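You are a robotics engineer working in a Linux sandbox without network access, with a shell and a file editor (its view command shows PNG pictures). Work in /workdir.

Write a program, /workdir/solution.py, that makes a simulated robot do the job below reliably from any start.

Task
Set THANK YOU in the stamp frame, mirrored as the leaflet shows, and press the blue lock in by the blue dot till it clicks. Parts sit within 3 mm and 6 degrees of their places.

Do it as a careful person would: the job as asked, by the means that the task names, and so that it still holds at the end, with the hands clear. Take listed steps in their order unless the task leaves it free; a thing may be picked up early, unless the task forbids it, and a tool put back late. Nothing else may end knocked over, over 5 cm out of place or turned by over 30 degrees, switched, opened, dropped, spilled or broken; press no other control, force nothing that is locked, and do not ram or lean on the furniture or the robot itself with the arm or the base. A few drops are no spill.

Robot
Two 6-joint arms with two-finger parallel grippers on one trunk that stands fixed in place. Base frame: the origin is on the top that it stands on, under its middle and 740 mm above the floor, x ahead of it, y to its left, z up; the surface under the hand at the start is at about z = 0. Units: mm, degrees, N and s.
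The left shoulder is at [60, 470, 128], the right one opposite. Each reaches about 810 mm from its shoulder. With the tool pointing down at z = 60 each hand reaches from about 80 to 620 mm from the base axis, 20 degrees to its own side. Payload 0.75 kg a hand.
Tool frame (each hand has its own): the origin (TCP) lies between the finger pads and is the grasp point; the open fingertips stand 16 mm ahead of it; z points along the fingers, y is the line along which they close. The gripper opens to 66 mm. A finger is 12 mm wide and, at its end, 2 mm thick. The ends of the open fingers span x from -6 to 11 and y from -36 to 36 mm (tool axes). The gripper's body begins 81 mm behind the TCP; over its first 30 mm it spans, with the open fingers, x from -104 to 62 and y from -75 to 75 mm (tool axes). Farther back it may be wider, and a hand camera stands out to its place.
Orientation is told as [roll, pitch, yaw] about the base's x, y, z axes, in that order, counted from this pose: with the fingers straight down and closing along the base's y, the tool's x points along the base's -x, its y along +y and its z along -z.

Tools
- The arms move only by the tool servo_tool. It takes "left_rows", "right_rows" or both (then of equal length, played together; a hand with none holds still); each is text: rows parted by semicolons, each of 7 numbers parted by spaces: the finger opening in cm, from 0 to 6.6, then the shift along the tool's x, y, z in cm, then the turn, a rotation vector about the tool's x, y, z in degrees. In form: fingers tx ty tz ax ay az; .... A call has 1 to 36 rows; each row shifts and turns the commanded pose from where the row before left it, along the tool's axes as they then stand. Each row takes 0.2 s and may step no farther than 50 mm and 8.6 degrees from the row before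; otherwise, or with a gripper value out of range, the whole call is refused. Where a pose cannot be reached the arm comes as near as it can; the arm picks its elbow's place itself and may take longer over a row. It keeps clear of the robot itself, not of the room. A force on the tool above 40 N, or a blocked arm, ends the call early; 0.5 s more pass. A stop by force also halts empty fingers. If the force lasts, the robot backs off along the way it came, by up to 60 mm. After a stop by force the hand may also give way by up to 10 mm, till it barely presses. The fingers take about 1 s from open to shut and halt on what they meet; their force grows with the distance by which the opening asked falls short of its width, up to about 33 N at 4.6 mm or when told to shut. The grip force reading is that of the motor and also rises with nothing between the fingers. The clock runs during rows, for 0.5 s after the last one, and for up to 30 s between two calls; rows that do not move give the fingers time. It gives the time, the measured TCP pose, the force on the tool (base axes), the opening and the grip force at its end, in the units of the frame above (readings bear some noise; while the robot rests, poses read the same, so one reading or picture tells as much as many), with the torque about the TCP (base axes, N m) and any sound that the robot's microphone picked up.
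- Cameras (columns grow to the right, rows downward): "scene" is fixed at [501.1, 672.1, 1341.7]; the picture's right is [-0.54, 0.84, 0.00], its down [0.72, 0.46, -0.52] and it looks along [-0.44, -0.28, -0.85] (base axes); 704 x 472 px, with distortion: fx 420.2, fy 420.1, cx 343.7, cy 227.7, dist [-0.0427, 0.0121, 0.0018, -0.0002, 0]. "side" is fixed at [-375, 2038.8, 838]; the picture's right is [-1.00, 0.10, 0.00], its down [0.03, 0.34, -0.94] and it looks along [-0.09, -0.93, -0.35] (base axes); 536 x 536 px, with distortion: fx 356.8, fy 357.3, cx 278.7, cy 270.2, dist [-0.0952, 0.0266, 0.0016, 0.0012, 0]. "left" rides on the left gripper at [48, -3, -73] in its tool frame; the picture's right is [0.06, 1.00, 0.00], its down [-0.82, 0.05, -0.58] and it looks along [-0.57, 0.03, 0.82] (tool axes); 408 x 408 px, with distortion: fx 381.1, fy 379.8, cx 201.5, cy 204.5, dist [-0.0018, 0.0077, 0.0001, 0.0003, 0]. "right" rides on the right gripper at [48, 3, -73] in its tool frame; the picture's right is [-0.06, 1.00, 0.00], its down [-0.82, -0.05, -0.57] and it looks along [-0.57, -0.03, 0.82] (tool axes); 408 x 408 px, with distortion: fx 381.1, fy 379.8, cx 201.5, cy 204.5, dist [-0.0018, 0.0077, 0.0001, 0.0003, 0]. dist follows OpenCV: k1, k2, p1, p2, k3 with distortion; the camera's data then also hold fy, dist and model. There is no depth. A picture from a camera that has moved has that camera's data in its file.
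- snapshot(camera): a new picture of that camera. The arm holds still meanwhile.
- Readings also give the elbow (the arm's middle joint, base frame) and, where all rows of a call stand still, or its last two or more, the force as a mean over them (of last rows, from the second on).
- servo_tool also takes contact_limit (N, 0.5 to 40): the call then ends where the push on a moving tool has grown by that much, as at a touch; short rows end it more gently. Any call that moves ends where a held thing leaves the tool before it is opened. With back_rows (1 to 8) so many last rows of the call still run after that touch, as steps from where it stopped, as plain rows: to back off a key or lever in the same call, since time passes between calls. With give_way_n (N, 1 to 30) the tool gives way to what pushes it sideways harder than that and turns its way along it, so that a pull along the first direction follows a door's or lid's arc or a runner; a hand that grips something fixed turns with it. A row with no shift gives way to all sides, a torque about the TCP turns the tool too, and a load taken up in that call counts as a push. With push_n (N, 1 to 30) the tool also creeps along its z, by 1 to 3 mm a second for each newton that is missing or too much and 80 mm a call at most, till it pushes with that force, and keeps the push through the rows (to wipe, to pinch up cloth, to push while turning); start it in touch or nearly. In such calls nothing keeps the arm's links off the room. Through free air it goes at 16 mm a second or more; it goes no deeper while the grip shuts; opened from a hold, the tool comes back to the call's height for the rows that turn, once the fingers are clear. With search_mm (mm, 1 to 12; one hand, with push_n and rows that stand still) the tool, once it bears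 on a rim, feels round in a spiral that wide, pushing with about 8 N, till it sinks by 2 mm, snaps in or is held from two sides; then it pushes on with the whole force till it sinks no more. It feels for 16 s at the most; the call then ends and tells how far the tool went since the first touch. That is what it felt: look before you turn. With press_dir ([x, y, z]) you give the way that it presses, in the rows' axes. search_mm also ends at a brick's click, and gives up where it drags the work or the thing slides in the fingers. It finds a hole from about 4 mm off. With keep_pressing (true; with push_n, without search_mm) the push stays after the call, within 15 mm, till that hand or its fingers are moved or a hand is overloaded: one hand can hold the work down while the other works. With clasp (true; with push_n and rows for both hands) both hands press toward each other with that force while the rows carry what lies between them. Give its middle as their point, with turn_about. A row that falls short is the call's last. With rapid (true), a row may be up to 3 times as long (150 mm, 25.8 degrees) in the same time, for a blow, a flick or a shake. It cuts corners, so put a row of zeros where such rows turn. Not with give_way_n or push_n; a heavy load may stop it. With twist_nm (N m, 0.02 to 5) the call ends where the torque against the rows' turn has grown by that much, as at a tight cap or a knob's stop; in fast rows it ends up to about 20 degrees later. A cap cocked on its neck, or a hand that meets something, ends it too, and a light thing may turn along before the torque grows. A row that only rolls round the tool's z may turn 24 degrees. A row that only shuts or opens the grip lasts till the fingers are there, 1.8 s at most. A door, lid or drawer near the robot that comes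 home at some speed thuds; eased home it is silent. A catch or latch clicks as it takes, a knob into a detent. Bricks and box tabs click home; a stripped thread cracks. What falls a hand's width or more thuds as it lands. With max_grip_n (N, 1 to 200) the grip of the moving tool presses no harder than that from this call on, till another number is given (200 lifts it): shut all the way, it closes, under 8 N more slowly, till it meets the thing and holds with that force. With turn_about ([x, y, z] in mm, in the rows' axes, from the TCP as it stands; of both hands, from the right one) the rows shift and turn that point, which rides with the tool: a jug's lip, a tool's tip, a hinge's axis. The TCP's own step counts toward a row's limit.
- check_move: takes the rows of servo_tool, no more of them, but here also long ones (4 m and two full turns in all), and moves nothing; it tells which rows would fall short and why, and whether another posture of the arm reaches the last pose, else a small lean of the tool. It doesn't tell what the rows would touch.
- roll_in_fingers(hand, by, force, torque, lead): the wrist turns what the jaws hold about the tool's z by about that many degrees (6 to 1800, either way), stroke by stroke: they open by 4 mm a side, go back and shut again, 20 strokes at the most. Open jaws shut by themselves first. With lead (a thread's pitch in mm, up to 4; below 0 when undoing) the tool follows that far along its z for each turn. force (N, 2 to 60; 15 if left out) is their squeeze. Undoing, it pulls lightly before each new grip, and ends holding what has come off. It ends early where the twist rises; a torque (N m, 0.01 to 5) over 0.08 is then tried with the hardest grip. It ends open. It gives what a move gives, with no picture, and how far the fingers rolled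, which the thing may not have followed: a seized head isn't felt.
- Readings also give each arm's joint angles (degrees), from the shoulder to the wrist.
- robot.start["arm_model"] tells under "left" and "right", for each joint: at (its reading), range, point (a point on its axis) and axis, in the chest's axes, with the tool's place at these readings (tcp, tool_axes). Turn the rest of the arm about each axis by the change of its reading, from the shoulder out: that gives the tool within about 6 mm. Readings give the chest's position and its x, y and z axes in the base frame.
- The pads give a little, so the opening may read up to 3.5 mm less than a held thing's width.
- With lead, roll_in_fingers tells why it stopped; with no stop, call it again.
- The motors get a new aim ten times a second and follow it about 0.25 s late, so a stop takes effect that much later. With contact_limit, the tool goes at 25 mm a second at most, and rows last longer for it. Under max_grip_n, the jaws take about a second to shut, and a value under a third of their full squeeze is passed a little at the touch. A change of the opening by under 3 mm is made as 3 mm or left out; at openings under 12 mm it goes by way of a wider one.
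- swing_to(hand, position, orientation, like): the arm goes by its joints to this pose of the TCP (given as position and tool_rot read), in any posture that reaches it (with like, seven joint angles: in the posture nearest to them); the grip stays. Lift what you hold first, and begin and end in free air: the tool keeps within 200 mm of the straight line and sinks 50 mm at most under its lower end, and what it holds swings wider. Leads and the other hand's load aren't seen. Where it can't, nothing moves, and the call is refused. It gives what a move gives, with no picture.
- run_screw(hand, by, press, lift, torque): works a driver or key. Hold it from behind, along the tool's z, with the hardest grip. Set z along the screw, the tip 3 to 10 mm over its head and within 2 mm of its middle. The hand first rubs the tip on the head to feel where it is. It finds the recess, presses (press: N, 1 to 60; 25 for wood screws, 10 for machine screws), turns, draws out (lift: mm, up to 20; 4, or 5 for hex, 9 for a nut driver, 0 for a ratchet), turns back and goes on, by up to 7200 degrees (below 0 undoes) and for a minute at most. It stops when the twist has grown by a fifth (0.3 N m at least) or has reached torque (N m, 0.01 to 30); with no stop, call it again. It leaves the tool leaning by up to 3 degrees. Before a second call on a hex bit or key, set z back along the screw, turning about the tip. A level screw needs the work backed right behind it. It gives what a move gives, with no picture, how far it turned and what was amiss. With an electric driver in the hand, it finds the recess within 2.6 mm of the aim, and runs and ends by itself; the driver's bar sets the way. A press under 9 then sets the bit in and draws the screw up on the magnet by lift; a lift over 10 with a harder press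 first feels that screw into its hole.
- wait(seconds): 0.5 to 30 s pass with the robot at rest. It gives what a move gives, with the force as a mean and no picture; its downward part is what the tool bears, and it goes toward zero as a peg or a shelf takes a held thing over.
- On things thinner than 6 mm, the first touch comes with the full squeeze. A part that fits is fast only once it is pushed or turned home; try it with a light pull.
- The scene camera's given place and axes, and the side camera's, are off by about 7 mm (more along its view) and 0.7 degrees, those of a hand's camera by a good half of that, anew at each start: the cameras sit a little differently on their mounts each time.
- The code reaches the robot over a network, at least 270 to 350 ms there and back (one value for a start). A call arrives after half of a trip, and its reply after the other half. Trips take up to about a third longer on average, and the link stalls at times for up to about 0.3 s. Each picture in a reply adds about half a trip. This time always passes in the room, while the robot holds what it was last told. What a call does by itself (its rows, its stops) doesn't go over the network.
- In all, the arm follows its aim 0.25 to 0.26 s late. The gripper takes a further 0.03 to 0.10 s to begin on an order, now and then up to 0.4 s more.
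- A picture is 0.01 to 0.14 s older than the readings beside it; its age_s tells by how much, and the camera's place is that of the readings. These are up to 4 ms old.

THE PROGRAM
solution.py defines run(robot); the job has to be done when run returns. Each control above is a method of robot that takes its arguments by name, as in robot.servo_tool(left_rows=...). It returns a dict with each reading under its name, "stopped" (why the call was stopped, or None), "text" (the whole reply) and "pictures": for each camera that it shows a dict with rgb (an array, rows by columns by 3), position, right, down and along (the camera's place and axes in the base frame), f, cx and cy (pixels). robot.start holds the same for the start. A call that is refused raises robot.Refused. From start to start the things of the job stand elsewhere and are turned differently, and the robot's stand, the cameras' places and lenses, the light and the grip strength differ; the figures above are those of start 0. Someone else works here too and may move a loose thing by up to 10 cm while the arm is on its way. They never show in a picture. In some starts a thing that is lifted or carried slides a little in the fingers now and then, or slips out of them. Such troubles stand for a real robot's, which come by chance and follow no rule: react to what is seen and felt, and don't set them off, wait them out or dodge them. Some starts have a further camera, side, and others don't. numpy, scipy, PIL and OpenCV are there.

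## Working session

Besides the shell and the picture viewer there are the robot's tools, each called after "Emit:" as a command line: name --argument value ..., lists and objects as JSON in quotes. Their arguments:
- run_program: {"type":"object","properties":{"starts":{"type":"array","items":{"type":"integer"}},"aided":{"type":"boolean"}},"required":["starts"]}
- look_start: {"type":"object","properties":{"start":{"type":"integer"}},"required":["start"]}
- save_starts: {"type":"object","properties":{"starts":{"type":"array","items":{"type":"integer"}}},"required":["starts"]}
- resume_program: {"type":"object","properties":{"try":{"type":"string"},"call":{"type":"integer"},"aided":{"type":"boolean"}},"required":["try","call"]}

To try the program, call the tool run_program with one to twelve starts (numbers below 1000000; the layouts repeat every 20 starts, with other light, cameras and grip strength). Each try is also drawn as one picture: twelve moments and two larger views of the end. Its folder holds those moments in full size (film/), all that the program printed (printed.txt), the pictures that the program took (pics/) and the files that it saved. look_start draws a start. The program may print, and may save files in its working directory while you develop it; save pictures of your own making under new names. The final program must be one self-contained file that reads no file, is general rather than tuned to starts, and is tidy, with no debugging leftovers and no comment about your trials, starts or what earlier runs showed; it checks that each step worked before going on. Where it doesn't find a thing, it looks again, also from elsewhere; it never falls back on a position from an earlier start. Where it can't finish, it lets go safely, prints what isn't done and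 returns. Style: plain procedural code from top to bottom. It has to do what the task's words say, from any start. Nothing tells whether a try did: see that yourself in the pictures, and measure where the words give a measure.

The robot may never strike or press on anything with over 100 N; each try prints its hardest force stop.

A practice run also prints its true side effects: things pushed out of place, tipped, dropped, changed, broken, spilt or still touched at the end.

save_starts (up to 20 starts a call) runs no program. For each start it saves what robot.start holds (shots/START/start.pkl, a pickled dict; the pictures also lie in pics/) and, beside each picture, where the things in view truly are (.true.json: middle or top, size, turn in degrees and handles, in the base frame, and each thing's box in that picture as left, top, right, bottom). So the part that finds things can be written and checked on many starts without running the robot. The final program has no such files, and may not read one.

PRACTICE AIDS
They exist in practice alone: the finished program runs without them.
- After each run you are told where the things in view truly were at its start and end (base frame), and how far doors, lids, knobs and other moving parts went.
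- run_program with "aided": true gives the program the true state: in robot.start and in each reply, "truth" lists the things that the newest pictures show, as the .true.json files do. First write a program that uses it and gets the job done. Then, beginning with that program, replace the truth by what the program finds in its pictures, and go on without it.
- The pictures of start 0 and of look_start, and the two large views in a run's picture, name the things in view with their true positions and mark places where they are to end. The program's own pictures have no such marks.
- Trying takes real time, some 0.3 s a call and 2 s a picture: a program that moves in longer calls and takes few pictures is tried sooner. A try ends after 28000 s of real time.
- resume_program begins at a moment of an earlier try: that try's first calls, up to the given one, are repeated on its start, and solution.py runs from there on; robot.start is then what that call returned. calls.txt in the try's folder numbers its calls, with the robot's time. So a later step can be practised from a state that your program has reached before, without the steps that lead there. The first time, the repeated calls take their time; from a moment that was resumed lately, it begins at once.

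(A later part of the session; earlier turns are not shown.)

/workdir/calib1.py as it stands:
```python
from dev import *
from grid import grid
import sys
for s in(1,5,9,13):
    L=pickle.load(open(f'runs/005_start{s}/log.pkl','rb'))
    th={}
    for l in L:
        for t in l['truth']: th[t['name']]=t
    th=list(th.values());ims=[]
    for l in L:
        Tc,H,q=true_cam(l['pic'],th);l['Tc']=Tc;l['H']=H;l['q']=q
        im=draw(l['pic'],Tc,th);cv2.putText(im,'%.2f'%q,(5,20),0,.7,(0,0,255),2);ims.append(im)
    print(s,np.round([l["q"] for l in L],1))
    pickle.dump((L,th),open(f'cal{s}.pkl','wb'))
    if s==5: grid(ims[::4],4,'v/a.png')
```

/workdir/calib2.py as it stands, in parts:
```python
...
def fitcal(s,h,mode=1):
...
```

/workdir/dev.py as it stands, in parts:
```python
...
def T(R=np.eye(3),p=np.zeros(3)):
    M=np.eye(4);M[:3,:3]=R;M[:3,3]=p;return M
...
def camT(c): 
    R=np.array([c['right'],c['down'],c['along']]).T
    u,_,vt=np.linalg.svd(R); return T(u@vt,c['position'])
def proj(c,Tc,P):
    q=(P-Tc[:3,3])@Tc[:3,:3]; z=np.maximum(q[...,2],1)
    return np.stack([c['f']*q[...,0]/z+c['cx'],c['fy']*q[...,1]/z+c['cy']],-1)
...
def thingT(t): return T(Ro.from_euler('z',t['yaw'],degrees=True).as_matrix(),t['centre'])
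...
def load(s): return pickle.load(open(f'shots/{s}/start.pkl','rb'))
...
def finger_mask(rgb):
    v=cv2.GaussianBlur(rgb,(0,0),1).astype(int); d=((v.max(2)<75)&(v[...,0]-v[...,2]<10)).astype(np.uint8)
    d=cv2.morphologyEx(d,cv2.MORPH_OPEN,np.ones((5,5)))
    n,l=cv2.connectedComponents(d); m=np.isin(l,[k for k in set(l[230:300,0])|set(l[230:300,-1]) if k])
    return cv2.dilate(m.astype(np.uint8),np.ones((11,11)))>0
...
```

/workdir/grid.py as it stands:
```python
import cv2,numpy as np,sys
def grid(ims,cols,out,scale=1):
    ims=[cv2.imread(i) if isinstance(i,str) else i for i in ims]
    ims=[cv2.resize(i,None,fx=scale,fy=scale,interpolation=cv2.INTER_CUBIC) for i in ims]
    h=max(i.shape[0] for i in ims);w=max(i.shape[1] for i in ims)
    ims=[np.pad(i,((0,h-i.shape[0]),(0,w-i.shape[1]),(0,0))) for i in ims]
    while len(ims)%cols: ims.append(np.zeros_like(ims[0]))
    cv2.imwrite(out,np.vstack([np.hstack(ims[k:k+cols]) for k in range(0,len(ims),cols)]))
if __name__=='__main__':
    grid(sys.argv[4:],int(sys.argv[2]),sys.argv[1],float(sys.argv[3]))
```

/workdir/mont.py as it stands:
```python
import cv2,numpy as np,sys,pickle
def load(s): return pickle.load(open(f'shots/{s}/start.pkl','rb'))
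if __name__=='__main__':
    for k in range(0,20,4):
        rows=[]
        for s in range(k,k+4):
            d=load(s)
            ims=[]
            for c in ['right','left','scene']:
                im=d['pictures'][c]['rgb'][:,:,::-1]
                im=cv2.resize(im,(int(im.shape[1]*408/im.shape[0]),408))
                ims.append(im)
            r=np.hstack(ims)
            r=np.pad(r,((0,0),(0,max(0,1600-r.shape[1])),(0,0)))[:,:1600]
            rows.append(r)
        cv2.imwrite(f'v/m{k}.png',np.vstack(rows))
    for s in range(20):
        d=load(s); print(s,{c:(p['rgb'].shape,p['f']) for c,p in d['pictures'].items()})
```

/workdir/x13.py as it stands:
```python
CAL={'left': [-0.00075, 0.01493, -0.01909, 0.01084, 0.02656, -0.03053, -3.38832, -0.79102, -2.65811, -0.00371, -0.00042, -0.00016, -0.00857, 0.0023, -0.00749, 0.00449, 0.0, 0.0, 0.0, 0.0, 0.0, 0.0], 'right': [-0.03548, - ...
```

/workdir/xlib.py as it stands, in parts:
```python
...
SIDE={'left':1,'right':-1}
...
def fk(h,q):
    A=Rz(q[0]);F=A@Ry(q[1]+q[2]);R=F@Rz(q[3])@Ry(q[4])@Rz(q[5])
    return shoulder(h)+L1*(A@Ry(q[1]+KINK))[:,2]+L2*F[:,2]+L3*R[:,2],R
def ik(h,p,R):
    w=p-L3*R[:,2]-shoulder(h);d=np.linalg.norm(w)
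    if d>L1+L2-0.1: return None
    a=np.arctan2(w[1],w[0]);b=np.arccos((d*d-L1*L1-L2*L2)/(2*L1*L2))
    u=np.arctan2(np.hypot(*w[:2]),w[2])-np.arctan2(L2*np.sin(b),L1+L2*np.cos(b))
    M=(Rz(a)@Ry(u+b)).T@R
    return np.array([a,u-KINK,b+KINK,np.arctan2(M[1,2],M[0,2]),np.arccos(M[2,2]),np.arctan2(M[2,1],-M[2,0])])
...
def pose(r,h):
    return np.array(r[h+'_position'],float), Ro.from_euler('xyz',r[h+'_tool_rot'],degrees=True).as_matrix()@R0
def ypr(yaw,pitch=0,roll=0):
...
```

```bash
cd /workdir && python - <<'E'
from calib2 import *
def nom(h): return T(Ro.from_euler('ZYX',[90-3.45*SIDE[h],0,-35.1],degrees=True).as_matrix(),[47.8,-3*SIDE[h],-73.7])
def qc(l):
    M=camT(l['pic'])@np.linalg.inv(nom(l['h']));return ik(l['h'],M[:3,3],M[:3,:3])
for s in(1,5,13):
    L,th=pickle.load(open(f'cal{s}.pkl','rb'))
    for h in SIDE:
        x=fitcal(s,h);G=[l for l in L if l['h']==h]
        A=[];B=[]
        for l in G:
            q=qc(l);d=x[:6];pc,Rc=fk(h,q);pr,Rr=pose(l['r'],h)
            pt,Rt=fk(h,q+d);p2,R2=fk(h,q+d*(1-1e-4))
            pl=pt+(p2-pt)*1e4;Rl=Ro.from_rotvec(Ro.from_matrix(R2@Rt.T).as_rotvec()*1e4).as_matrix()@Rt
            A.append(np.r_[pr-pc,Ro.from_matrix(Rr@Rc.T).as_rotvec()*200]);B.append(np.r_[pl-pc,Ro.from_matrix(Rl@Rc.T).as_rotvec()*200])
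        A=np.array(A);B=np.array(B)
        print(s,h,np.degrees(x[:6]).round(1),'obs',A.std(0).round(2),'pred',B.std(0).round(2),'corr',[round(np.corrcoef(A[:,i],B[:,i])[0,1],2) for i in range(6)])
        if s==13 and h=='left':
            for l,a in zip(G,A): print(np.degrees(qc(l)).round(0),a.round(1))
E
```

```text
1 left [ 0.5  0.7  0.4 -0.1  0.4  1.8] obs [0.36 0.84 0.37 0.61 0.54 0.36] pred [0.01 0.02 0.01 0.01 0.02 0.01] corr [np.float64(-0.3), np.float64(-0.31), np.float64(-0.27), np.float64(0.19), np.float64(-0.36), np.float64(0.23)]
1 right [-0.1  0.7 -0.  -0.4  0.7 -2. ] obs [0.47 0.9  0.31 0.57 0.67 0.41] pred [0.01 0.01 0.   0.02 0.01 0.02] corr [np.float64(-0.36), np.float64(-0.35), np.float64(0.15), np.float64(0.31), np.float64(-0.21), np.float64(-0.17)]
5 left [-0.2  2.8 -2.8  3.7  2.8  0. ] obs [0.61 1.02 0.87 0.75 0.51 0.35] pred [0.2  0.14 0.07 0.08 0.07 0.01] corr [np.float64(-0.22), np.float64(-0.5), np.float64(0.43), np.float64(-0.24), np.float64(0.24), np.float64(0.15)]
5 right [ 0.2  1.1 -0.6 -1.3  1.1  0.3] obs [0.41 0.81 0.44 0.57 0.6  0.4 ] pred [0.02 0.03 0.01 0.01 0.01 0.  ] corr [np.float64(-0.65), np.float64(-0.19), np.float64(0.17), np.float64(-0.34), np.float64(0.4), np.float64(-0.05)]
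13 left [-0.   0.9 -1.1  0.6  1.5 -1.7] obs [0.43 0.74 0.27 0.66 0.63 0.4 ] pred [0.02 0.02 0.01 0.03 0.01 0.01] corr [np.float64(-0.01), np.float64(-0.58), np.float64(0.32), np.float64(-0.43), np.float64(0.51), np.float64(-0.16)]
[-55.   3. 105.  24.  48. 141.] [ 0.1  0.6 -0.5 -0.3  0.5  0.2]
[-53.  38.  50.  12.  95. 141.] [ 0.   1.1 -0.4 -1.  -1.  -0.2]
[-60.  23.  70.  25.  90. 107.] [ 0.3 -0.  -0.3 -0.5  0.6 -0.4]
[-70.  34.  55.  29.  84.  83.] [-0.1  1.6 -0.7  0.2  0.4 -0.1]
[-66.  43.  41.  21.  89.  82.] [-0.1  1.1 -0.2  0.1 -0.2 -0.5]
[-28.  42.  45. -19.  92. 104.] [ 0.3  1.  -0.3  0.6 -0.5 -0. ]
[-30.  16.  92.  -7.  65.  92.] [ 0.6  0.5 -0.3 -1.   0.7 -0.1]
[-44.  45.  42. -11.  90.  58.] [-0.4  1.8 -0.6 -0.3  0.2 -0.4]
[-61.  23.  74.  17.  95.  42.] [ 0.5 -0.8 -0.  -1.4  0.9 -0.2]
[-44.  22.  82.   1.  76.  34.] [ 0.1  0.8 -0.4  0.4  0.1 -0.6]
[-36.  24.  76. -17.  74.  50.] [-0.4  1.2 -0.6  1.1  0.5  0.2]
[-59.  36.  50.   5.  96.   7.] [ 0.2  0.4 -0.6 -0.4  0.7 -0.5]
[-47.   7.  99.  -2.  74.  -4.] [-0.1 -0.3 -0.5 -0.1  0.3 -1.4]
[-63.  15.  85.  -4.  75. -20.] [ 0.6  1.6 -0.8 -0.   0.1  0. ]
[-48.  26.  72. -10.  86. -11.] [-0.7  0.7 -0.6 -0.1 -0.2 -0.2]
[-47.  31.  63. -10. 105. -30.] [ 0.5  0.1 -0.5 -1.  -0.1 -1. ]
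[-53.  43.  29. -25. 121. -58.] [ 1.4  0.7 -1.4  0.2  0.   0.1]
[-64.  15.  81.   3.  81. -79.] [ 0.5 -0.5 -0.1 -0.5  1.3  0.1]
[-61.  15.  88.   0.  81. -95.] [ 0.8 -0.2 -0.5 -0.5  0.  -0.4]
[-41.  26.  72. -33.  78. -70.] [-0.2  1.8 -0.5  1.2 -0.5 -0.3]
[-59.  18.  82.  -4.  77. -97.] [ 0.3 -0.4 -0.2 -0.8  1.  -0.2]
[ -45.    7.   95.  -22.   73. -106.] [ 0.6  0.1 -0.5  0.4 -0.5 -1.2]
[ -57.   17.   86.  -14.   61. -120.] [-0.1  1.6 -0.3  0.4  1.  -0.5]
[ -33.   31.   68.  -30.   77. -119.] [ 0.2  0.9 -0.6  0.1 -1.3 -0. ]
13 right [-2.  -0.8  0.2  5.2  0.2  2.1] obs [0.39 0.87 0.48 0.54 0.66 0.38] pred [0.23 0.21 0.08 0.06 0.03 0.08] corr [np.float64(-0.44), np.float64(-0.07), np.float64(0.48), np.float64(0.46), np.float64(0.16), np.float64(0.04)]
```

```bash
cd /workdir && cat > col.py <<'E'
from dev import *
import collections
np.set_printoptions(linewidth=200,suppress=True,precision=2)
def lab(rgb):
    l=np.log(cv2.GaussianBlur(rgb.astype(np.float32),(0,0),1)+6)
    return np.dstack([l.mean(2),l[...,0]-l[...,2],l[...,1]-(l[...,0]+l[...,2])/2])
for s in(1,5,9,13):
    L,th=pickle.load(open(f'cal{s}.pkl','rb'))
    for h in('left','right'):
        S=collections.defaultdict(list);W=[]
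        for l in L:
            if l['h']!=h or l['q']<0.72: continue
            c=l['pic'];F=lab(c['rgb']);fm=finger_mask(c['rgb']);Tc=l['Tc']
            def samp(P):
                u=proj(c,Tc,P).round().astype(int);ok=(u>2).all(1)&(u<405).all(1);u=u[ok];u=u[~fm[u[:,1],u[:,0]]];return F[u[:,1],u[:,0]]
            g=np.array([[x,y,12] for x in range(230,480,10) for y in range(-220,280,10)],float);w=np.median(samp(g),0);W.append(w)
            S['board'].append(samp(g)-w)
            S['table'].append(samp(np.array([[x,y,0] for x in range(150,195,10) for y in range(-220,280,10)],float))-w)
            S['frametop'].append(samp(np.array([[x,y,38] for x in (259,301) for y in range(-70,130,10)],float))-w)
            for t in th:
                if t.get('tilt')!=0 or not('block' in t['name']): continue
                M=thingT(t);sz=np.array(t['size']);cc=M[:3,:3].T@(Tc[:3,3]-M[:3,3])
                for ax in range(3):
                    sg=np.sign(cc[ax])
                    if (abs(cc[ax])-sz[ax]/2)/np.linalg.norm(cc)<0.3: continue
                    P=np.random.uniform(-.35,.35,(20,3));P[:,ax]=sg*.5
                    v=samp((P*sz)@M[:3,:3].T+M[:3,3])-w
                    if not len(v): continue
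                    if 'spacer' in t['name']: S['sp'+('top' if ax==2 else 'side')].append(v)
                    elif ax<2: S['wood'].append(v)
                    else: S['pink'].append(v[v[:,0]>=np.percentile(v[:,0],70)]);S['ink'].append(v[v[:,0]<=np.percentile(v[:,0],15)])
        print(s,h,'white',np.mean(W,0),np.std(W,0))
        print('    ',' | '.join(k+' '+' '.join('%.2f..%.2f'%tuple(x) for x in np.percentile(np.vstack(S[k]),[8,92],axis=0).T) for k in('table','frametop','wood','pink','ink','sptop','spside') if S[k]))
E
python col.py
```

```text
1 left white [4.79 0.16 0.01] [0.1  0.02 0.  ]
     table -0.30..0.14 -0.35..0.44 -0.02..0.06 | frametop -1.04..-0.55 0.38..0.83 -0.09..-0.04 | wood -0.97..-0.19 0.52..1.06 0.08..0.14 | pink -0.19..0.27 0.23..0.40 -0.08..-0.03 | ink -1.68..-1.18 0.25..0.68 -0.22..-0.12 | sptop 0.31..0.51 -0.12..-0.03 -0.01..0.00 | spside -0.47..0.12 -0.02..0.22 0.01..0.03
1 right white [5.08 0.14 0.01] [0.11 0.02 0.  ]
     table -0.00..0.21 -0.28..0.33 -0.01..0.01 | frametop -0.84..-0.37 0.55..0.81 -0.07..-0.03 | wood -0.74..-0.05 0.43..0.86 0.08..0.12 | pink -0.31..0.25 0.25..0.43 -0.08..-0.03 | ink -1.55..-0.89 0.41..0.76 -0.17..-0.09 | sptop 0.34..0.47 -0.09..-0.04 -0.01..-0.00 | spside -0.49..0.41 -0.14..-0.00 0.01..0.02
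5 left white [5.06 0.14 0.03] [0.09 0.04 0.  ]
     table -0.12..0.17 -0.36..-0.26 -0.01..0.00 | frametop -0.90..-0.42 0.32..0.71 -0.07..-0.04 | wood -1.18..-0.12 0.47..1.06 0.08..0.13 | pink -0.17..0.24 0.27..0.47 -0.10..-0.05 | ink -1.67..-1.25 0.26..0.69 -0.17..-0.11 | sptop 0.41..0.46 -0.04..-0.02 -0.02..-0.01 | spside -0.25..0.10 -0.03..0.14 0.01..0.04
5 right white [ 4.99 -0.    0.04] [0.12 0.03 0.  ]
     table -0.02..0.26 -0.40..-0.21 -0.01..0.01 | frametop -0.97..-0.36 0.54..0.86 -0.07..-0.02 | wood -0.93..0.02 0.46..0.86 0.09..0.12 | pink -0.23..0.38 0.26..0.46 -0.10..-0.05 | ink -1.73..-1.06 0.34..0.75 -0.17..-0.10 | sptop 0.56..0.60 -0.03..0.06 -0.02..-0.02 | spside -0.25..0.23 -0.05..0.76 -0.03..0.08
9 left white [ 5.14 -0.06  0.03] [0.05 0.02 0.  ]
     table -0.02..0.14 -0.32..-0.24 0.01..0.02 | frametop -0.84..-0.49 0.35..0.76 -0.07..-0.03 | wood -1.17..0.05 0.36..0.88 0.06..0.11 | pink -0.13..0.21 0.25..0.41 -0.08..-0.06 | ink -1.52..-1.25 0.18..0.50 -0.17..-0.12 | sptop 0.33..0.43 -0.01..0.05 -0.02..-0.01 | spside -0.36..0.40 -0.05..0.03 -0.01..0.04
9 right white [ 5.17 -0.05  0.03] [0.11 0.01 0.  ]
     table -0.43..0.29 -0.31..0.48 -0.04..0.02 | frametop -0.90..-0.43 0.56..0.83 -0.06..-0.02 | wood -0.82..0.11 0.38..0.85 0.07..0.11 | pink -0.16..0.27 0.25..0.40 -0.08..-0.05 | ink -1.67..-1.09 0.26..0.58 -0.18..-0.10 | sptop 0.32..0.37 -0.00..0.05 -0.02..-0.01 | spside -0.05..0.37 -0.04..0.03 -0.01..0.02
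13 left white [4.73 0.18 0.01] [0.06 0.02 0.  ]
     table -0.08..0.18 -0.35..-0.29 -0.01..0.00 | frametop -0.98..-0.52 0.39..0.81 -0.08..-0.04 | wood -1.04..-0.18 0.57..1.13 0.08..0.14 | pink -0.21..0.35 0.29..0.50 -0.11..-0.06 | ink -1.75..-0.89 0.21..0.69 -0.19..-0.11 | sptop 0.41..0.64 -0.06..0.00 -0.01..-0.00 | spside -0.47..0.18 -0.05..0.14 0.01..0.02
13 right white [4.91 0.05 0.02] [0.1  0.01 0.  ]
     table -0.03..0.32 -0.34..-0.20 -0.01..0.00 | frametop -0.74..-0.29 0.46..0.74 -0.08..-0.03 | wood -0.85..-0.13 0.48..0.92 0.08..0.12 | pink -0.10..0.32 0.28..0.48 -0.09..-0.05 | ink -1.62..-0.77 0.31..0.72 -0.19..-0.10 | sptop 0.44..0.66 -0.06..0.00 -0.01..0.00 | spside -0.22..0.35 -0.13..0.00 0.02..0.03
```

```bash
cd /workdir && mkdir -p old && mv calib1.py e[2-6].py mont.py rect.py x13.py x13.pkl old/ && cat > p1.py <<'E'
"""Sets THANK YOU in the stamp frame and presses the blue lock in.

The hand cameras do all the seeing. The arms are calibrated on the frame and its
board, the parts are found by fitting their edges, and each part is then stood
up or handed over as needed, lowered into the channel and slid up to the last.

Lengths are in mm and angles in radians. Poses are 4 x 4 matrices, singly or in
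stacks. A part's x runs along the line of type, its y is the letter's up and its
z points out of the printing face. The frame's axes are those of a set letter.
"""
import itertools
from types import SimpleNamespace

import cv2
import numpy as np
from scipy.optimize import least_squares
from scipy.spatial.transform import Rotation

DEG = np.pi / 180
X, Y, Z = np.eye(3)
CORNERS = np.array(list(itertools.product([-0.5, 0.5], repeat=3)))

# The parts, in the order in which they are set, starting away from the blue dot.
LINE = ['T', 'H', 'A', 'N', 'K', 'spacer', 'Y', 'O', 'U', 'lock']
LETTER_WIDTHS = dict(T=18, H=20, A=24, N=22, K=19, Y=23, O=25, U=21, E=17, L=16, W=30)
SIZES = {name: np.array([width, 28.0, 33.0]) for name, width in LETTER_WIDTHS.items()}
SIZES.update(spacer=np.array([12.0, 28.0, 28.0]), lock=np.array([16.0, 28.0, 29.0]))
BOARD_SIZE = np.array([540.0, 280.0, 12.0])
FRAME_SIZE = np.array([230.0, 52.0, 26.0])
CHANNEL_SIZE = np.array([201.2, 28.5, 14.5])
DOT_X = -108.9
BOARD_TOP = BOARD_SIZE[2]
FRAME_TOP = BOARD_TOP + FRAME_SIZE[2]
CHANNEL_FLOOR = FRAME_TOP - CHANNEL_SIZE[2]

# The arms.
SIDE = dict(left=1, right=-1)
UPPER_ARM, FOREARM, WRIST_TO_TCP = np.hypot(300, 60), 300.0, 200.0
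ELBOW_KINK = np.arctan2(60, 300)
TOOL_DOWN = np.diag([-1.0, 1.0, -1.0, 1.0])
FINGERTIP = 16.0
WIDE_OPEN = 66.0


# ---------------------------------------------------------------- geometry

def make_pose(rotation=np.eye(3), position=(0, 0, 0)):
    rotation, position = np.asarray(rotation, float), np.asarray(position, float)
    pose = np.zeros(np.broadcast_shapes(rotation.shape[:-2], position.shape[:-1]) + (4, 4))
    pose[..., :3, :3], pose[..., :3, 3], pose[..., 3, 3] = rotation, position, 1
    return pose


def shift(vector):
    return make_pose(position=vector)


def turn(axis, angle=1.0):
    """The pose that turns about an axis, or by a rotation vector."""
    vector = np.asarray(axis) * np.asarray(angle)[..., None]
    matrices = Rotation.from_rotvec(vector.reshape(-1, 3)).as_matrix()
    return make_pose(matrices.reshape(vector.shape + (3,)))


def invert(pose):
    back = np.swapaxes(pose[..., :3, :3], -1, -2)
    return make_pose(back, -(back @ pose[..., :3, 3:])[..., 0])


def carry(pose, points):
    """Points given in a pose's axes, in the axes that the pose is given in."""
    return points @ np.swapaxes(pose[..., :3, :3], -1, -2) + pose[..., None, :3, 3]


def nudge(pose, step):
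    """A pose shifted and turned on the spot by six numbers in the base's axes."""
    rotation = turn(step[..., 3:6])[..., :3, :3] @ pose[..., :3, :3]
    return make_pose(rotation, pose[..., :3, 3] + step[..., :3])


def difference(pose, origin):
    """The step that nudges origin to pose."""
    rotation = pose[..., :3, :3] @ np.swapaxes(origin[..., :3, :3], -1, -2)
    vector = Rotation.from_matrix(rotation.reshape(-1, 3, 3)).as_rotvec()
    return np.concatenate([pose[..., :3, 3] - origin[..., :3, 3],
                           vector.reshape(rotation.shape[:-1])], -1)


def length(vector):
    return np.linalg.norm(vector, axis=-1)


def unit(vector):
    return vector / (length(vector)[..., None] + 1e-12)


def ramp(value, low, high):
    """0 at low, 1 at high."""
    return np.clip((value - low) / (high - low), 0, 1)


def grid(*axes):
    return np.array(list(itertools.product(*axes)), float)


def box_distance(points, pose, size):
    """How far points lie outside a box; negative inside."""
    beyond = np.abs((points - pose[:3, 3]) @ pose[:3, :3]) - size / 2
    return length(np.maximum(beyond, 0)) + np.minimum(beyond.max(-1), 0)


# ---------------------------------------------------------------- kinematics

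def shoulder(hand):
    return np.array([60.0, 470.0 * SIDE[hand], 128.0])


def forward(hand, joints):
    swing, lift, elbow, twist, bend, roll = np.moveaxis(joints, -1, 0)
    upper = turn(Z, swing) @ turn(Y, lift + ELBOW_KINK)
    fore = turn(Z, swing) @ turn(Y, lift + elbow)
    tool = fore @ turn(Z, twist) @ turn(Y, bend) @ turn(Z, roll)
    tool[..., :3, 3] = (shoulder(hand) + UPPER_ARM * upper[..., :3, 2]
                        + FOREARM * fore[..., :3, 2] + WRIST_TO_TCP * tool[..., :3, 2])
    return tool


def inverse(hand, tool):
    """Joint angles with the elbow up; the arm is stretched where the pose is too far."""
    wrist = tool[..., :3, 3] - WRIST_TO_TCP * tool[..., :3, 2] - shoulder(hand)
    cosine = (length(wrist) ** 2 - UPPER_ARM ** 2 - FOREARM ** 2) / (2 * UPPER_ARM * FOREARM)
    fold = np.arccos(np.clip(cosine, -1, 1))
    swing = np.arctan2(wrist[..., 1], wrist[..., 0])
    lift = (np.arctan2(length(wrist[..., :2]), wrist[..., 2])
            - np.arctan2(FOREARM * np.sin(fold), UPPER_ARM + FOREARM * np.cos(fold)))
    rest = turn(Y, -lift - fold) @ turn(Z, -swing) @ tool
    return np.stack([swing, lift - ELBOW_KINK, fold + ELBOW_KINK,
                     np.arctan2(rest[..., 1, 2], rest[..., 0, 2]),
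                     np.arccos(np.clip(rest[..., 2, 2], -1, 1)),
                     np.arctan2(rest[..., 2, 1], -rest[..., 2, 0])], -1)


def joint_errors(joints, calibration):
    """How far the joints truly stand from their readings: offsets, and sag under gravity."""
    _, lift, elbow, twist, bend, _ = np.moveaxis(joints, -1, 0)
    upper, fore = np.sin(lift + ELBOW_KINK), np.sin(lift + elbow)
    tool = np.cos(lift + elbow) * np.cos(twist) * np.sin(bend) + fore * np.cos(bend)
    loads = np.stack([0.6 * upper + 0.36 * fore + 0.1 * tool - 0.8, 0.9 * fore + 0.25 * tool - 0.8,
                      np.sin(twist) * np.sin(bend), tool], -1)
    errors = np.broadcast_to(calibration[:6], joints.shape).copy()
    errors[..., 1:5] += loads * calibration[6:10]
    return errors


def true_pose(arm, joints):
    return forward(arm.hand, joints + joint_errors(joints, arm.calibration))


def joints_for(arm, tool):
    joints = inverse(arm.hand, tool)
    return joints - joint_errors(joints - joint_errors(joints, arm.calibration), arm.calibration)


def nominal_mount(hand):
    side = SIDE[hand]
    return shift([47.8, -3 * side, -73.7]) @ turn(Z, (90 - 3.45 * side) * DEG) @ turn(X, -35.1 * DEG)


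def camera_mount(arm):
    return nudge(nominal_mount(arm.hand), arm.calibration[10:])


def strain(joints):
    """A cost that grows toward the limits of the joints and is infinite beyond them."""
    low = np.array([-120, -45, 22, -95, 15, -169]) * DEG
    high = np.array([120, 80, 140, 95, 119, 169]) * DEG
    margin = np.minimum(joints - low, high - joints) / (np.array([10, 10, 25, 50, 12, 15]) * DEG)
    return np.where((margin > 0).all(-1), (np.clip(1 - margin, 0, 1) ** 2).sum(-1), np.inf)
E
cat > p3.py <<'E'


# ---------------------------------------------------------------- pictures

def make_view(arm, shot, opening):
    """A picture with its joint angles, its colour channels and blurred copies for edge finding."""
    camera = make_pose(np.array([shot['right'], shot['down'], shot['along']]).T, shot['position'])
    rgb = shot['rgb'].astype(np.float32)
    red, green, blue = np.moveaxis(rgb, -1, 0)
    opponent = np.dstack([rgb.mean(2), 1.2 * (red - blue), 3 * (green - (red + blue) / 2)])
    logs = np.log(cv2.GaussianBlur(rgb, (0, 0), 1.0) + 6)
    tints = np.dstack([logs.mean(2), logs[..., 0] - logs[..., 2],
                       logs[..., 1] - (logs[..., 0] + logs[..., 2]) / 2])
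    view = SimpleNamespace(arm=arm, opening=opening, shape=rgb.shape[:2], tints=tints,
                           joints=inverse(arm.hand, camera @ invert(nominal_mount(arm.hand))),
                           focal=np.array([shot['f'], shot.get('fy', shot['f'])]),
                           centre=np.array([shot['cx'], shot['cy']]),
                           sharp=cv2.GaussianBlur(opponent, (0, 0), 0.9),
                           soft=cv2.GaussianBlur(opponent, (0, 0), 1.8))
    aim_view(view)
    return view


def aim_view(view):
    """Places the view's camera by the arm's calibration and masks the fingers."""
    view.tool = true_pose(view.arm, view.joints)
    view.camera = view.tool @ camera_mount(view.arm)
    fingers = [carry(view.tool, finger_corners(view.opening, side)) for side in (-1, 1)]
    view.free = ~cover(view, fingers, 3)


def project(view, points):
    local = (points - view.camera[:3, 3]) @ view.camera[:3, :3]
    return local[..., :2] / np.maximum(local[..., 2:], 1) * view.focal + view.centre


def backproject(view, pixels, height):
    rays = np.concatenate([(pixels - view.centre) / view.focal, np.ones_like(pixels[..., :1])], -1)
    rays = rays @ view.camera[:3, :3].T
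    return view.camera[:3, 3] + rays * (height - view.camera[2, 3]) / np.minimum(rays[..., 2:], -0.05)


def cover(view, solids, margin):
    """The pixels that convex solids, given by their corners, cover."""
    mask = np.zeros(view.shape, np.uint8)
    for corners in solids:
        ahead = (corners - view.camera[:3, 3]) @ view.camera[:3, 2] > 5
        if ahead.sum() > 2:
            pixels = np.round(project(view, corners[ahead]).clip(-5000, 5000)).astype(np.int32)
            cv2.fillConvexPoly(mask, cv2.convexHull(pixels), 1)
    return cv2.dilate(mask, cv2.getStructuringElement(cv2.MORPH_ELLIPSE, (2 * margin + 1,) * 2)) > 0


def sample(image, pixels, border=cv2.BORDER_REPLICATE):
    rows = pixels.reshape(len(pixels), -1, 2).astype(np.float32)
    values = cv2.remap(image.astype(np.float32, copy=False), rows, None, cv2.INTER_LINEAR, borderMode=border)
    return values.reshape(pixels.shape[:-1] + image.shape[2:])


def inside(mask, pixels):
    return sample(mask, pixels, cv2.BORDER_CONSTANT) > 0.5


# ---------------------------------------------------------------- edge models

def edge_line(start, end, spacing, faces, outward, contrast=0):
    """Samples along an edge. Each holds its point, its stretch of the edge, the normals of the two
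    faces that meet there, the way out of the material, and 1 where the material is the darker side."""
    start, end = np.asarray(start, float), np.asarray(end, float)
    count = max(1, round(length(end - start) / spacing))
    step = (end - start) / count
    return [[start + (k + 0.5) * step, step, *faces, outward, [contrast] * 3] for k in range(count)]


def box_edges(size, spacing, bevel=0.0):
    edges = []
    for axis, first, second in itertools.product(range(3), (-1, 1), (-1, 1)):
        along, one, other = np.roll(np.eye(3), -axis, 0) * [[1], [first], [second]]
        middle, half = (one + other) * (size / 2 - bevel), along * (size / 2 - 1)
        edges += edge_line(middle - half, middle + half, spacing, (one, other), one + other)
    return edges


def loop_edges(points, height, spacing, contrast=0):
    """The edges of a flat marking whose outline runs anticlockwise."""
    points = np.column_stack([points, np.full(len(points), height)])
    return [edge for start, end in zip(points, np.roll(points, -1, 0))
            for edge in edge_line(start, end, spacing, (Z, Z), np.cross(end - start, Z), contrast)]


def frame_edges():
    angles = np.linspace(0, 2 * np.pi, 10, endpoint=False)
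    dot = np.column_stack([DOT_X + 3.7 * np.cos(angles), 3.7 * np.sin(angles)])
    mouth = np.array([[1, 1], [-1, 1], [-1, -1], [1, -1]]) * [102.1, 15.6]
    top = FRAME_SIZE[2] / 2
    return np.array(box_edges(FRAME_SIZE, 7) + loop_edges(dot, top, 5) + loop_edges(mouth, top, 9))


def finger_corners(opening, side):
    """A finger's outline in the tool's axes: tip first, inner corners before outer ones."""
    corners = np.array(FINGER)
    return (corners + [0, opening / 2, 0]) * [1, side, 1]


FINGER = [[5, 0, 16], [-5, 0, 16], [5, 2, 16], [-5, 2, 16], [16, 4, -30], [-23, 4, -30], [16, 22, -30], [-23, 22, -30],
          [26, 6, -50], [-32, 6, -50], [26, 26, -50], [-32, 26, -50]]


def finger_edges(opening):
    edges = []
    for side in (-1, 1):
        corners = finger_corners(opening, side)
        for start, end, part, outward in [(0, 1, 1, -side * Y), (1, 5, 0.6, -side * Y), (2, 6, 0.4, X)]:
            end = corners[start] + part * (corners[end] - corners[start])
            edges += edge_line(corners[start], end, 1.2, (-Z, -Z), outward, 1)
    return np.array(edges)


# ---------------------------------------------------------------- edge fitting

def match_edges(view, edges, poses, stretch, reach, free, material):
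    """Looks across each edge sample of each pose for the picture's edge, about reach pixels away.
    Gives its offset, how sure it is, the sample's weight and how the offset follows the pose."""
    point, along, one, other, outward, contrast = np.moveaxis(edges, 1, 0)
    axes = np.swapaxes(poses[:, :3, :3], 1, 2)
    local = point * np.column_stack([stretch, np.ones((len(poses), 2))])[:, None]
    ray = (axes @ (view.camera[:3, 3] - poses[:, :3, 3])[..., None])[:, None, :, 0] - local
    distance = length(ray)
    facing = np.stack([(ray * one).sum(-1), (ray * other).sum(-1)]) / distance
    outline = facing.min(0) < 0
    plane = np.cross(ray, along)
    plane = plane * np.sign((plane * outward).sum(-1))[..., None] @ axes
    arm = local @ axes
    points = arm + poses[:, None, :3, 3]
    depth = np.maximum((points - view.camera[:3, 3]) @ view.camera[:3, 2], 1)
    pixels = project(view, points)
    across = plane @ view.camera[:3, :2]
    scale = view.focal.mean() / depth
    gradient = unit(plane) * (scale * length(plane) / (length(across) + 1e-9))[..., None]
    slope = np.concatenate([gradient, np.cross(arm, gradient),
                            ((gradient * axes[:, None, 0]).sum(-1) * point[:, 0])[..., None]], -1)
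    weight = scale * length(plane) / distance * inside(free, pixels) * (depth > 10)
    weight *= np.where(outline, facing.max(0) > 0, 0.6 * ramp(facing.min(0), 0.1, 0.3))

    pitch = max(0.8, reach / 3)
    offsets = np.arange(-8, 9) * pitch if reach > 1.3 else np.arange(-5, 6) * pitch
    line = pixels[:, :, None] + unit(across)[:, :, None] * offsets[:, None]
    colours = sample(view.soft if pitch > 1.5 else view.sharp, line)
    change = colours[:, :, 2:] - colours[:, :, :-2]
    strength = length(change) / (colours[..., 0].mean(-1, keepdims=True) + 25) / np.sqrt(pitch)
    before, peak, after = strength[..., :-2], strength[..., 1:-1], strength[..., 2:]
    sure = peak ** 2 / (peak ** 2 + 0.08 ** 2) * (peak >= before) * (peak > after)
    sure *= (contrast[:, :1] == 0) | (change[:, :, 1:-1, 0] > 0)
    if material is not None:
        within = sample(material, line)
        sure *= np.where(outline[..., None], within[..., :-4] * (1 - 0.6 * within[..., 4:]), 1)
    offset = offsets[2:-2] + pitch * np.clip((after - before) / (4 * peak - 2 * before - 2 * after + 1e-9), -0.5, 0.5)
    best = (sure * np.exp(-0.5 * (offset / reach) ** 2)).argmax(-1)[..., None]
    return np.take_along_axis(offset, best, -1)[..., 0], np.take_along_axis(sure, best, -1)[..., 0], weight, slope


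def fit_edges(view, edges, starts, spread, reaches, free, material=None, stretch=None):
    """Pulls each starting pose onto the picture's edges, within a spread of shift, turn and stretch.
    The score tells how much of the edges in view was found, and seen how many pixels that is."""
    poses = starts
    stretch = first_stretch = np.ones(len(starts)) if stretch is None else stretch
    prior = 1 / np.maximum(spread, 1e-5) ** 2 * np.ones((len(starts), 7))
    for reach in reaches:
        offset, sure, weight, slope = match_edges(view, edges, poses, stretch, reach, free, material)
        moved = np.column_stack([difference(poses, starts), stretch - first_stretch])
        step = np.zeros_like(moved)
        for width in (2 * reach, 0.7 * reach):
            miss = offset - (slope @ step[..., None])[..., 0]
            trust = 0.2 * weight * sure / (1 + (miss / width) ** 2) ** 2 / reach ** 2
            weighted = np.swapaxes(slope * trust[..., None], 1, 2)
            information = weighted @ slope
            step = np.linalg.solve(information + prior[:, None] * np.eye(7),
                                   weighted @ offset[..., None] - (prior * moved)[..., None])[..., 0]
        poses, stretch = nudge(poses, step), stretch + step[:, 6]
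    miss = offset - (slope @ step[..., None])[..., 0]
    seen = weight.sum(1)
    score = (weight * sure * np.exp(-0.5 * (miss / reaches[-1]) ** 2)).sum(1) / (seen + 10)
    return SimpleNamespace(poses=poses, stretch=stretch, score=score, seen=seen, information=information)
E
cat > t_finger.py <<'E'
exec(open('p1.py').read());exec(open('p3.py').read())
import pickle
np.set_printoptions(linewidth=200,suppress=True,precision=2)
V=[]
for s in range(20):
    d=pickle.load(open(f'shots/{s}/start.pkl','rb'))
    for h in SIDE: V.append((s,make_view(SimpleNamespace(hand=h,calibration=np.zeros(16)),d['pictures'][h],66)))
for run in('003_start0','007_start13'):
    for l in pickle.load(open(f'runs/{run}/log.pkl','rb')):
        if l['h']=='left': V.append((run,make_view(SimpleNamespace(hand='left',calibration=np.zeros(16)),l['pic'],l['r']['left_gripper_width'])))
free=np.ones((408,408),bool)
pickle.dump(V,open('/tmp/V.pkl','wb'))
for s,v in V:
    st=v.tool@shift(grid([-3,0,3],[-3,0,3],[-5,0,5]))
    f=fit_edges(v,finger_edges(v.opening),st,np.array([8,8,8,.005,.005,.005,0]),[10,7,5,3,2,1,1],free)
    k=f.score.argmax();print(s,v.arm.hand,v.opening,(invert(v.tool)@f.poses[k])[:3,3],f.score[k].round(2))
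E
python t_finger.py
```

```text
0 left 66 [ 7.57 -1.35 -4.32] 0.51
0 right 66 [ 1.91 -0.69 -7.6 ] 0.54
1 left 66 [ 3.5   2.13 -5.25] 0.56
1 right 66 [ 0.98  2.06 -1.04] 0.57
2 left 66 [ 0.99 -2.09 -1.39] 0.58
2 right 66 [ 7.74 -0.28 -2.84] 0.53
3 left 66 [ 0.97  3.54 -1.28] 0.58
3 right 66 [ 0.51 -3.85  1.74] 0.6
4 left 66 [ 3.7  -4.24 -3.57] 0.57
4 right 66 [ 4.4  -2.35 -4.72] 0.59
5 left 66 [0.39 2.04 0.15] 0.59
5 right 66 [ 7.29  2.99 -7.75] 0.52
6 left 66 [ 2.23  0.55 -5.65] 0.53
6 right 66 [ 2.55 -1.93 -8.38] 0.49
7 left 66 [ 3.75 -0.95  3.49] 0.57
7 right 66 [ 1.95 -0.84  2.26] 0.58
8 left 66 [1.94 1.49 5.17] 0.59
8 right 66 [-1.63  2.44 -0.93] 0.58
9 left 66 [ 7.73 -0.45  0.13] 0.51
9 right 66 [3.45 0.73 7.68] 0.45
10 left 66 [ 7.98 -1.07 -6.12] 0.63
10 right 66 [ 3.66  2.92 -6.85] 0.56
11 left 66 [4.13 1.61 1.24] 0.55
11 right 66 [ 7.4  -3.41 -6.54] 0.51
12 left 66 [ 3.37  4.09 -4.68] 0.59
12 right 66 [ 6.37  0.37 -2.2 ] 0.57
13 left 66 [ 1.45  3.94 -0.84] 0.6
13 right 66 [ 5.37  2.22 -1.47] 0.55
14 left 66 [ 0.87  1.84 -4.68] 0.56
14 right 66 [ 1.97  4.44 -1.68] 0.58
15 left 66 [ 3.46  1.18 -2.99] 0.55
15 right 66 [ 3.9  -0.66 -1.32] 0.57
16 left 66 [ 6.   -1.75 -2.88] 0.53
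16 right 66 [ 2.39 -2.02 -2.23] 0.56
17 left 66 [ 6.5  -1.07 -4.8 ] 0.56
17 right 66 [ 6.79  1.39 -3.8 ] 0.56
18 left 66 [ 4.89 -1.14 -4.86] 0.57
18 right 66 [ 6.37  0.95 -1.82] 0.54
19 left 66 [ 4.82  4.34 -4.49] 0.56
19 right 66 [ 8.86 -2.58 -1.44] 0.55
003_start0 left 66.0 [ 7.76 -1.33 -5.  ] 0.52
003_start0 left 66.0 [ 7.79 -1.32 -5.14] 0.52
003_start0 left 66.0 [ 7.64 -1.42 -4.57] 0.51
003_start0 left 66.0 [ 7.62 -1.38 -4.48] 0.51
003_start0 left 66.0 [ 7.81 -1.31 -5.26] 0.53
003_start0 left 66.0 [ 7.75 -1.28 -5.02] 0.53
003_start0 left 66.0 [ 7.78 -1.3  -5.11] 0.53
003_start0 left 66.0 [ 7.8  -1.32 -5.17] 0.53
003_start0 left 66.0 [ 7.77 -1.34 -5.04] 0.52
003_start0 left 66.0 [ 7.61 -1.44 -4.44] 0.54
003_start0 left 66.0 [ 7.72 -1.42 -5.45] 0.48
003_start0 left 66.0 [ 7.33 -1.39 -3.41] 0.5
003_start0 left 66.0 [3.05 2.43 6.36] 0.52
003_start0 left 66.0 [ 7.64 -1.4  -4.56] 0.51
007_start13 left 43.9 [ 1.74  3.91 -1.62] 0.59
007_start13 left 43.9 [ 1.55  3.86 -1.05] 0.59
007_start13 left 27.1 [ 2.04  3.85 -2.54] 0.63
007_start13 left 27.1 [ 1.88  3.85 -2.05] 0.62
007_start13 left 27.1 [ 1.95  3.87 -2.24] 0.64
007_start13 left 27.1 [ 2.11  3.84 -2.71] 0.61
007_start13 left 27.1 [ 2.11  3.85 -2.69] 0.63
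007_start13 left 39.9 [ 1.7   3.92 -1.56] 0.6
007_start13 left 39.9 [ 1.66  3.91 -1.45] 0.62
```

```bash
cd /workdir && cat > t_finger2.py <<'E'
exec(open('p1.py').read());exec(open('p3.py').read())
import pickle
np.set_printoptions(linewidth=200,suppress=True,precision=2)
V=pickle.load(open('/tmp/V.pkl','rb'));free=np.ones((408,408),bool)
V=V[:40]+V[50:54]+V[54:57]+V[-1:]
keys=[(s if not isinstance(s,str) else int(s.split('start')[1]),v.arm.hand) for s,v in V];K=sorted(set(keys))
sh=np.array([5,-5,2,16,22,-23,4,0.]) # x1,x0,thick,outer x,y, inner x,y, opening bias
def setf(p):
    global FINGER
    FINGER=[[p[0],p[7],16],[p[1],p[7],16],[p[0],p[2],16],[p[1],p[2],16],[p[3],p[6],-30],[p[5],p[6],-30],[p[3],p[4],-30],[p[5],p[4],-30]]
t=np.zeros((len(K),6))
setf(sh)
for i,(s,v) in enumerate(V):
    f=fit_edges(v,finger_edges(v.opening),v.tool@shift(grid([-3,0,3],[-3,0,3],[-5,0,5])),np.array([8,8,8,.005,.005,.005,0]),[10,7,5,3,2],free)
    t[K.index(keys[i]),:3]=(invert(v.tool)@f.poses[f.score.argmax()])[:3,3]
def lines(p,g):
    setf(p);o=[]
    for side in(-1,1):
        c=finger_corners(g,side);o+=[(c[0],c[1]),(c[1],c[5]),(c[2],c[6])]
    return o
for it,reach in enumerate([6,4,2,1.2]):
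    M=[]
    for i,(s,v) in enumerate(V):
        setf(sh);P=v.tool@nudge(np.eye(4),t[K.index(keys[i])]);m=[]
        for j,(a,b) in enumerate(lines(sh,v.opening)):
            side=-1 if j<3 else 1;b=a+(b-a)*[1,.6,.4][j%3]
            E=np.array(edge_line(a,b,1.,(-Z,-Z),X if j%3==2 else -side*Y,1))
            off,sure,w,_=match_edges(v,E,P[None],np.ones(1),reach,free,None)
            u=project(v,carry(P,E[:,0]));u2=project(v,carry(P,E[:,0]+E[:,1]*.1));d=unit(u2-u);n=np.c_[d[:,1],-d[:,0]];n*=np.sign(((project(v,carry(P,E[:,0]+E[:,4]*.1))-u)*n).sum(1))[:,None]
            ok=(sure[0]>.7)&(w[0]>0);m.append((u+n*off[0][:,None])[ok])
        M.append(m)
    def res(x):
        p=x[:8];tt=x[8:].reshape(-1,6);o=[]
        for i,(s,v) in enumerate(V):
            P=v.tool@nudge(np.eye(4),tt[K.index(keys[i])]);L=project(v,carry(P,np.array(lines(p,v.opening))))
            for (a,b),m in zip(L,M[i]):
                d=unit(b-a);o.append(((m-a)@[d[1],-d[0]])*.5)
        return np.r_[np.concatenate(o),(tt/[4,4,4,.005,.005,.005]).ravel(),(p[2]-2)/.2,(p[0]-p[1]-10)/5,(p[0]+p[1])/GA,(p[3]-16)/1,p[7]/.3]
    GA=0.05
    f=least_squares(res,np.r_[sh,t.ravel()],loss='soft_l1',f_scale=.3,max_nfev=5,x_scale=np.r_[np.ones(8),np.tile([1,1,1,.005,.005,.005],len(K))]);sh=f.x[:8];t=f.x[8:].reshape(-1,6)
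    print(sh,'med',np.median(abs(f.fun))*2,'mean',t[:,:3].mean(0),np.degrees(t[:,3:].mean(0)),'sd',t[:,:3].std(0),np.degrees(t[:,3:].std(0)))
for k,a in zip(K,t):
    if k[0] in(1,5,9,13):
        m=invert(nudge(np.eye(4),a))@nominal_mount(k[1]);print(k,(invert(nominal_mount(k[1]))@m)[:3,3])
E
time python t_finger2.py
```

```text
[  4.9   -4.78   2.01  15.84  21.96 -22.68   4.67  -0.34] med 0.4145958338299768 mean [ 3.81  0.31 -1.78] [ 0. -0.  0.] sd [2.6  2.32 4.04] [0. 0. 0.]
[  5.03  -4.53   2.31  14.55  21.61 -22.28   4.68  -0.52] med 0.17386826081222806 mean [ 3.84  0.31 -1.71] [ 0.01  0.   -0.01] sd [2.6  2.32 4.13] [0.07 0.02 0.11]
[  4.91  -4.95   1.94  14.52  20.59 -21.09   4.26  -0.08] med 0.09611032364834812 mean [ 3.65  0.31 -0.39] [ 0.02 -0.01 -0.01] sd [2.62 2.35 4.18] [0.14 0.09 0.24]
[  4.88  -4.98   2.12  14.64  20.4  -20.85   4.21  -0.03] med 0.09024371812962839 mean [ 3.58  0.32 -0.26] [ 0.02 -0.   -0.01] sd [2.62 2.35 4.18] [0.14 0.1  0.25]
(1, 'left') [-2.32  0.5   4.48]
(1, 'right') [-2.06  1.44 -0.62]
(5, 'left') [-2.14  1.38 -2.1 ]
(5, 'right') [-2.82  2.42  9.05]
(9, 'left') [-0.41  7.26  2.78]
(9, 'right') [  0.21   9.77 -12.68]
(13, 'left') [-4.15  1.49 -0.62]
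(13, 'right') [-1.7   4.71  2.27]
real	0m20.114s
user	0m22.564s
sys	0m0.486s
```

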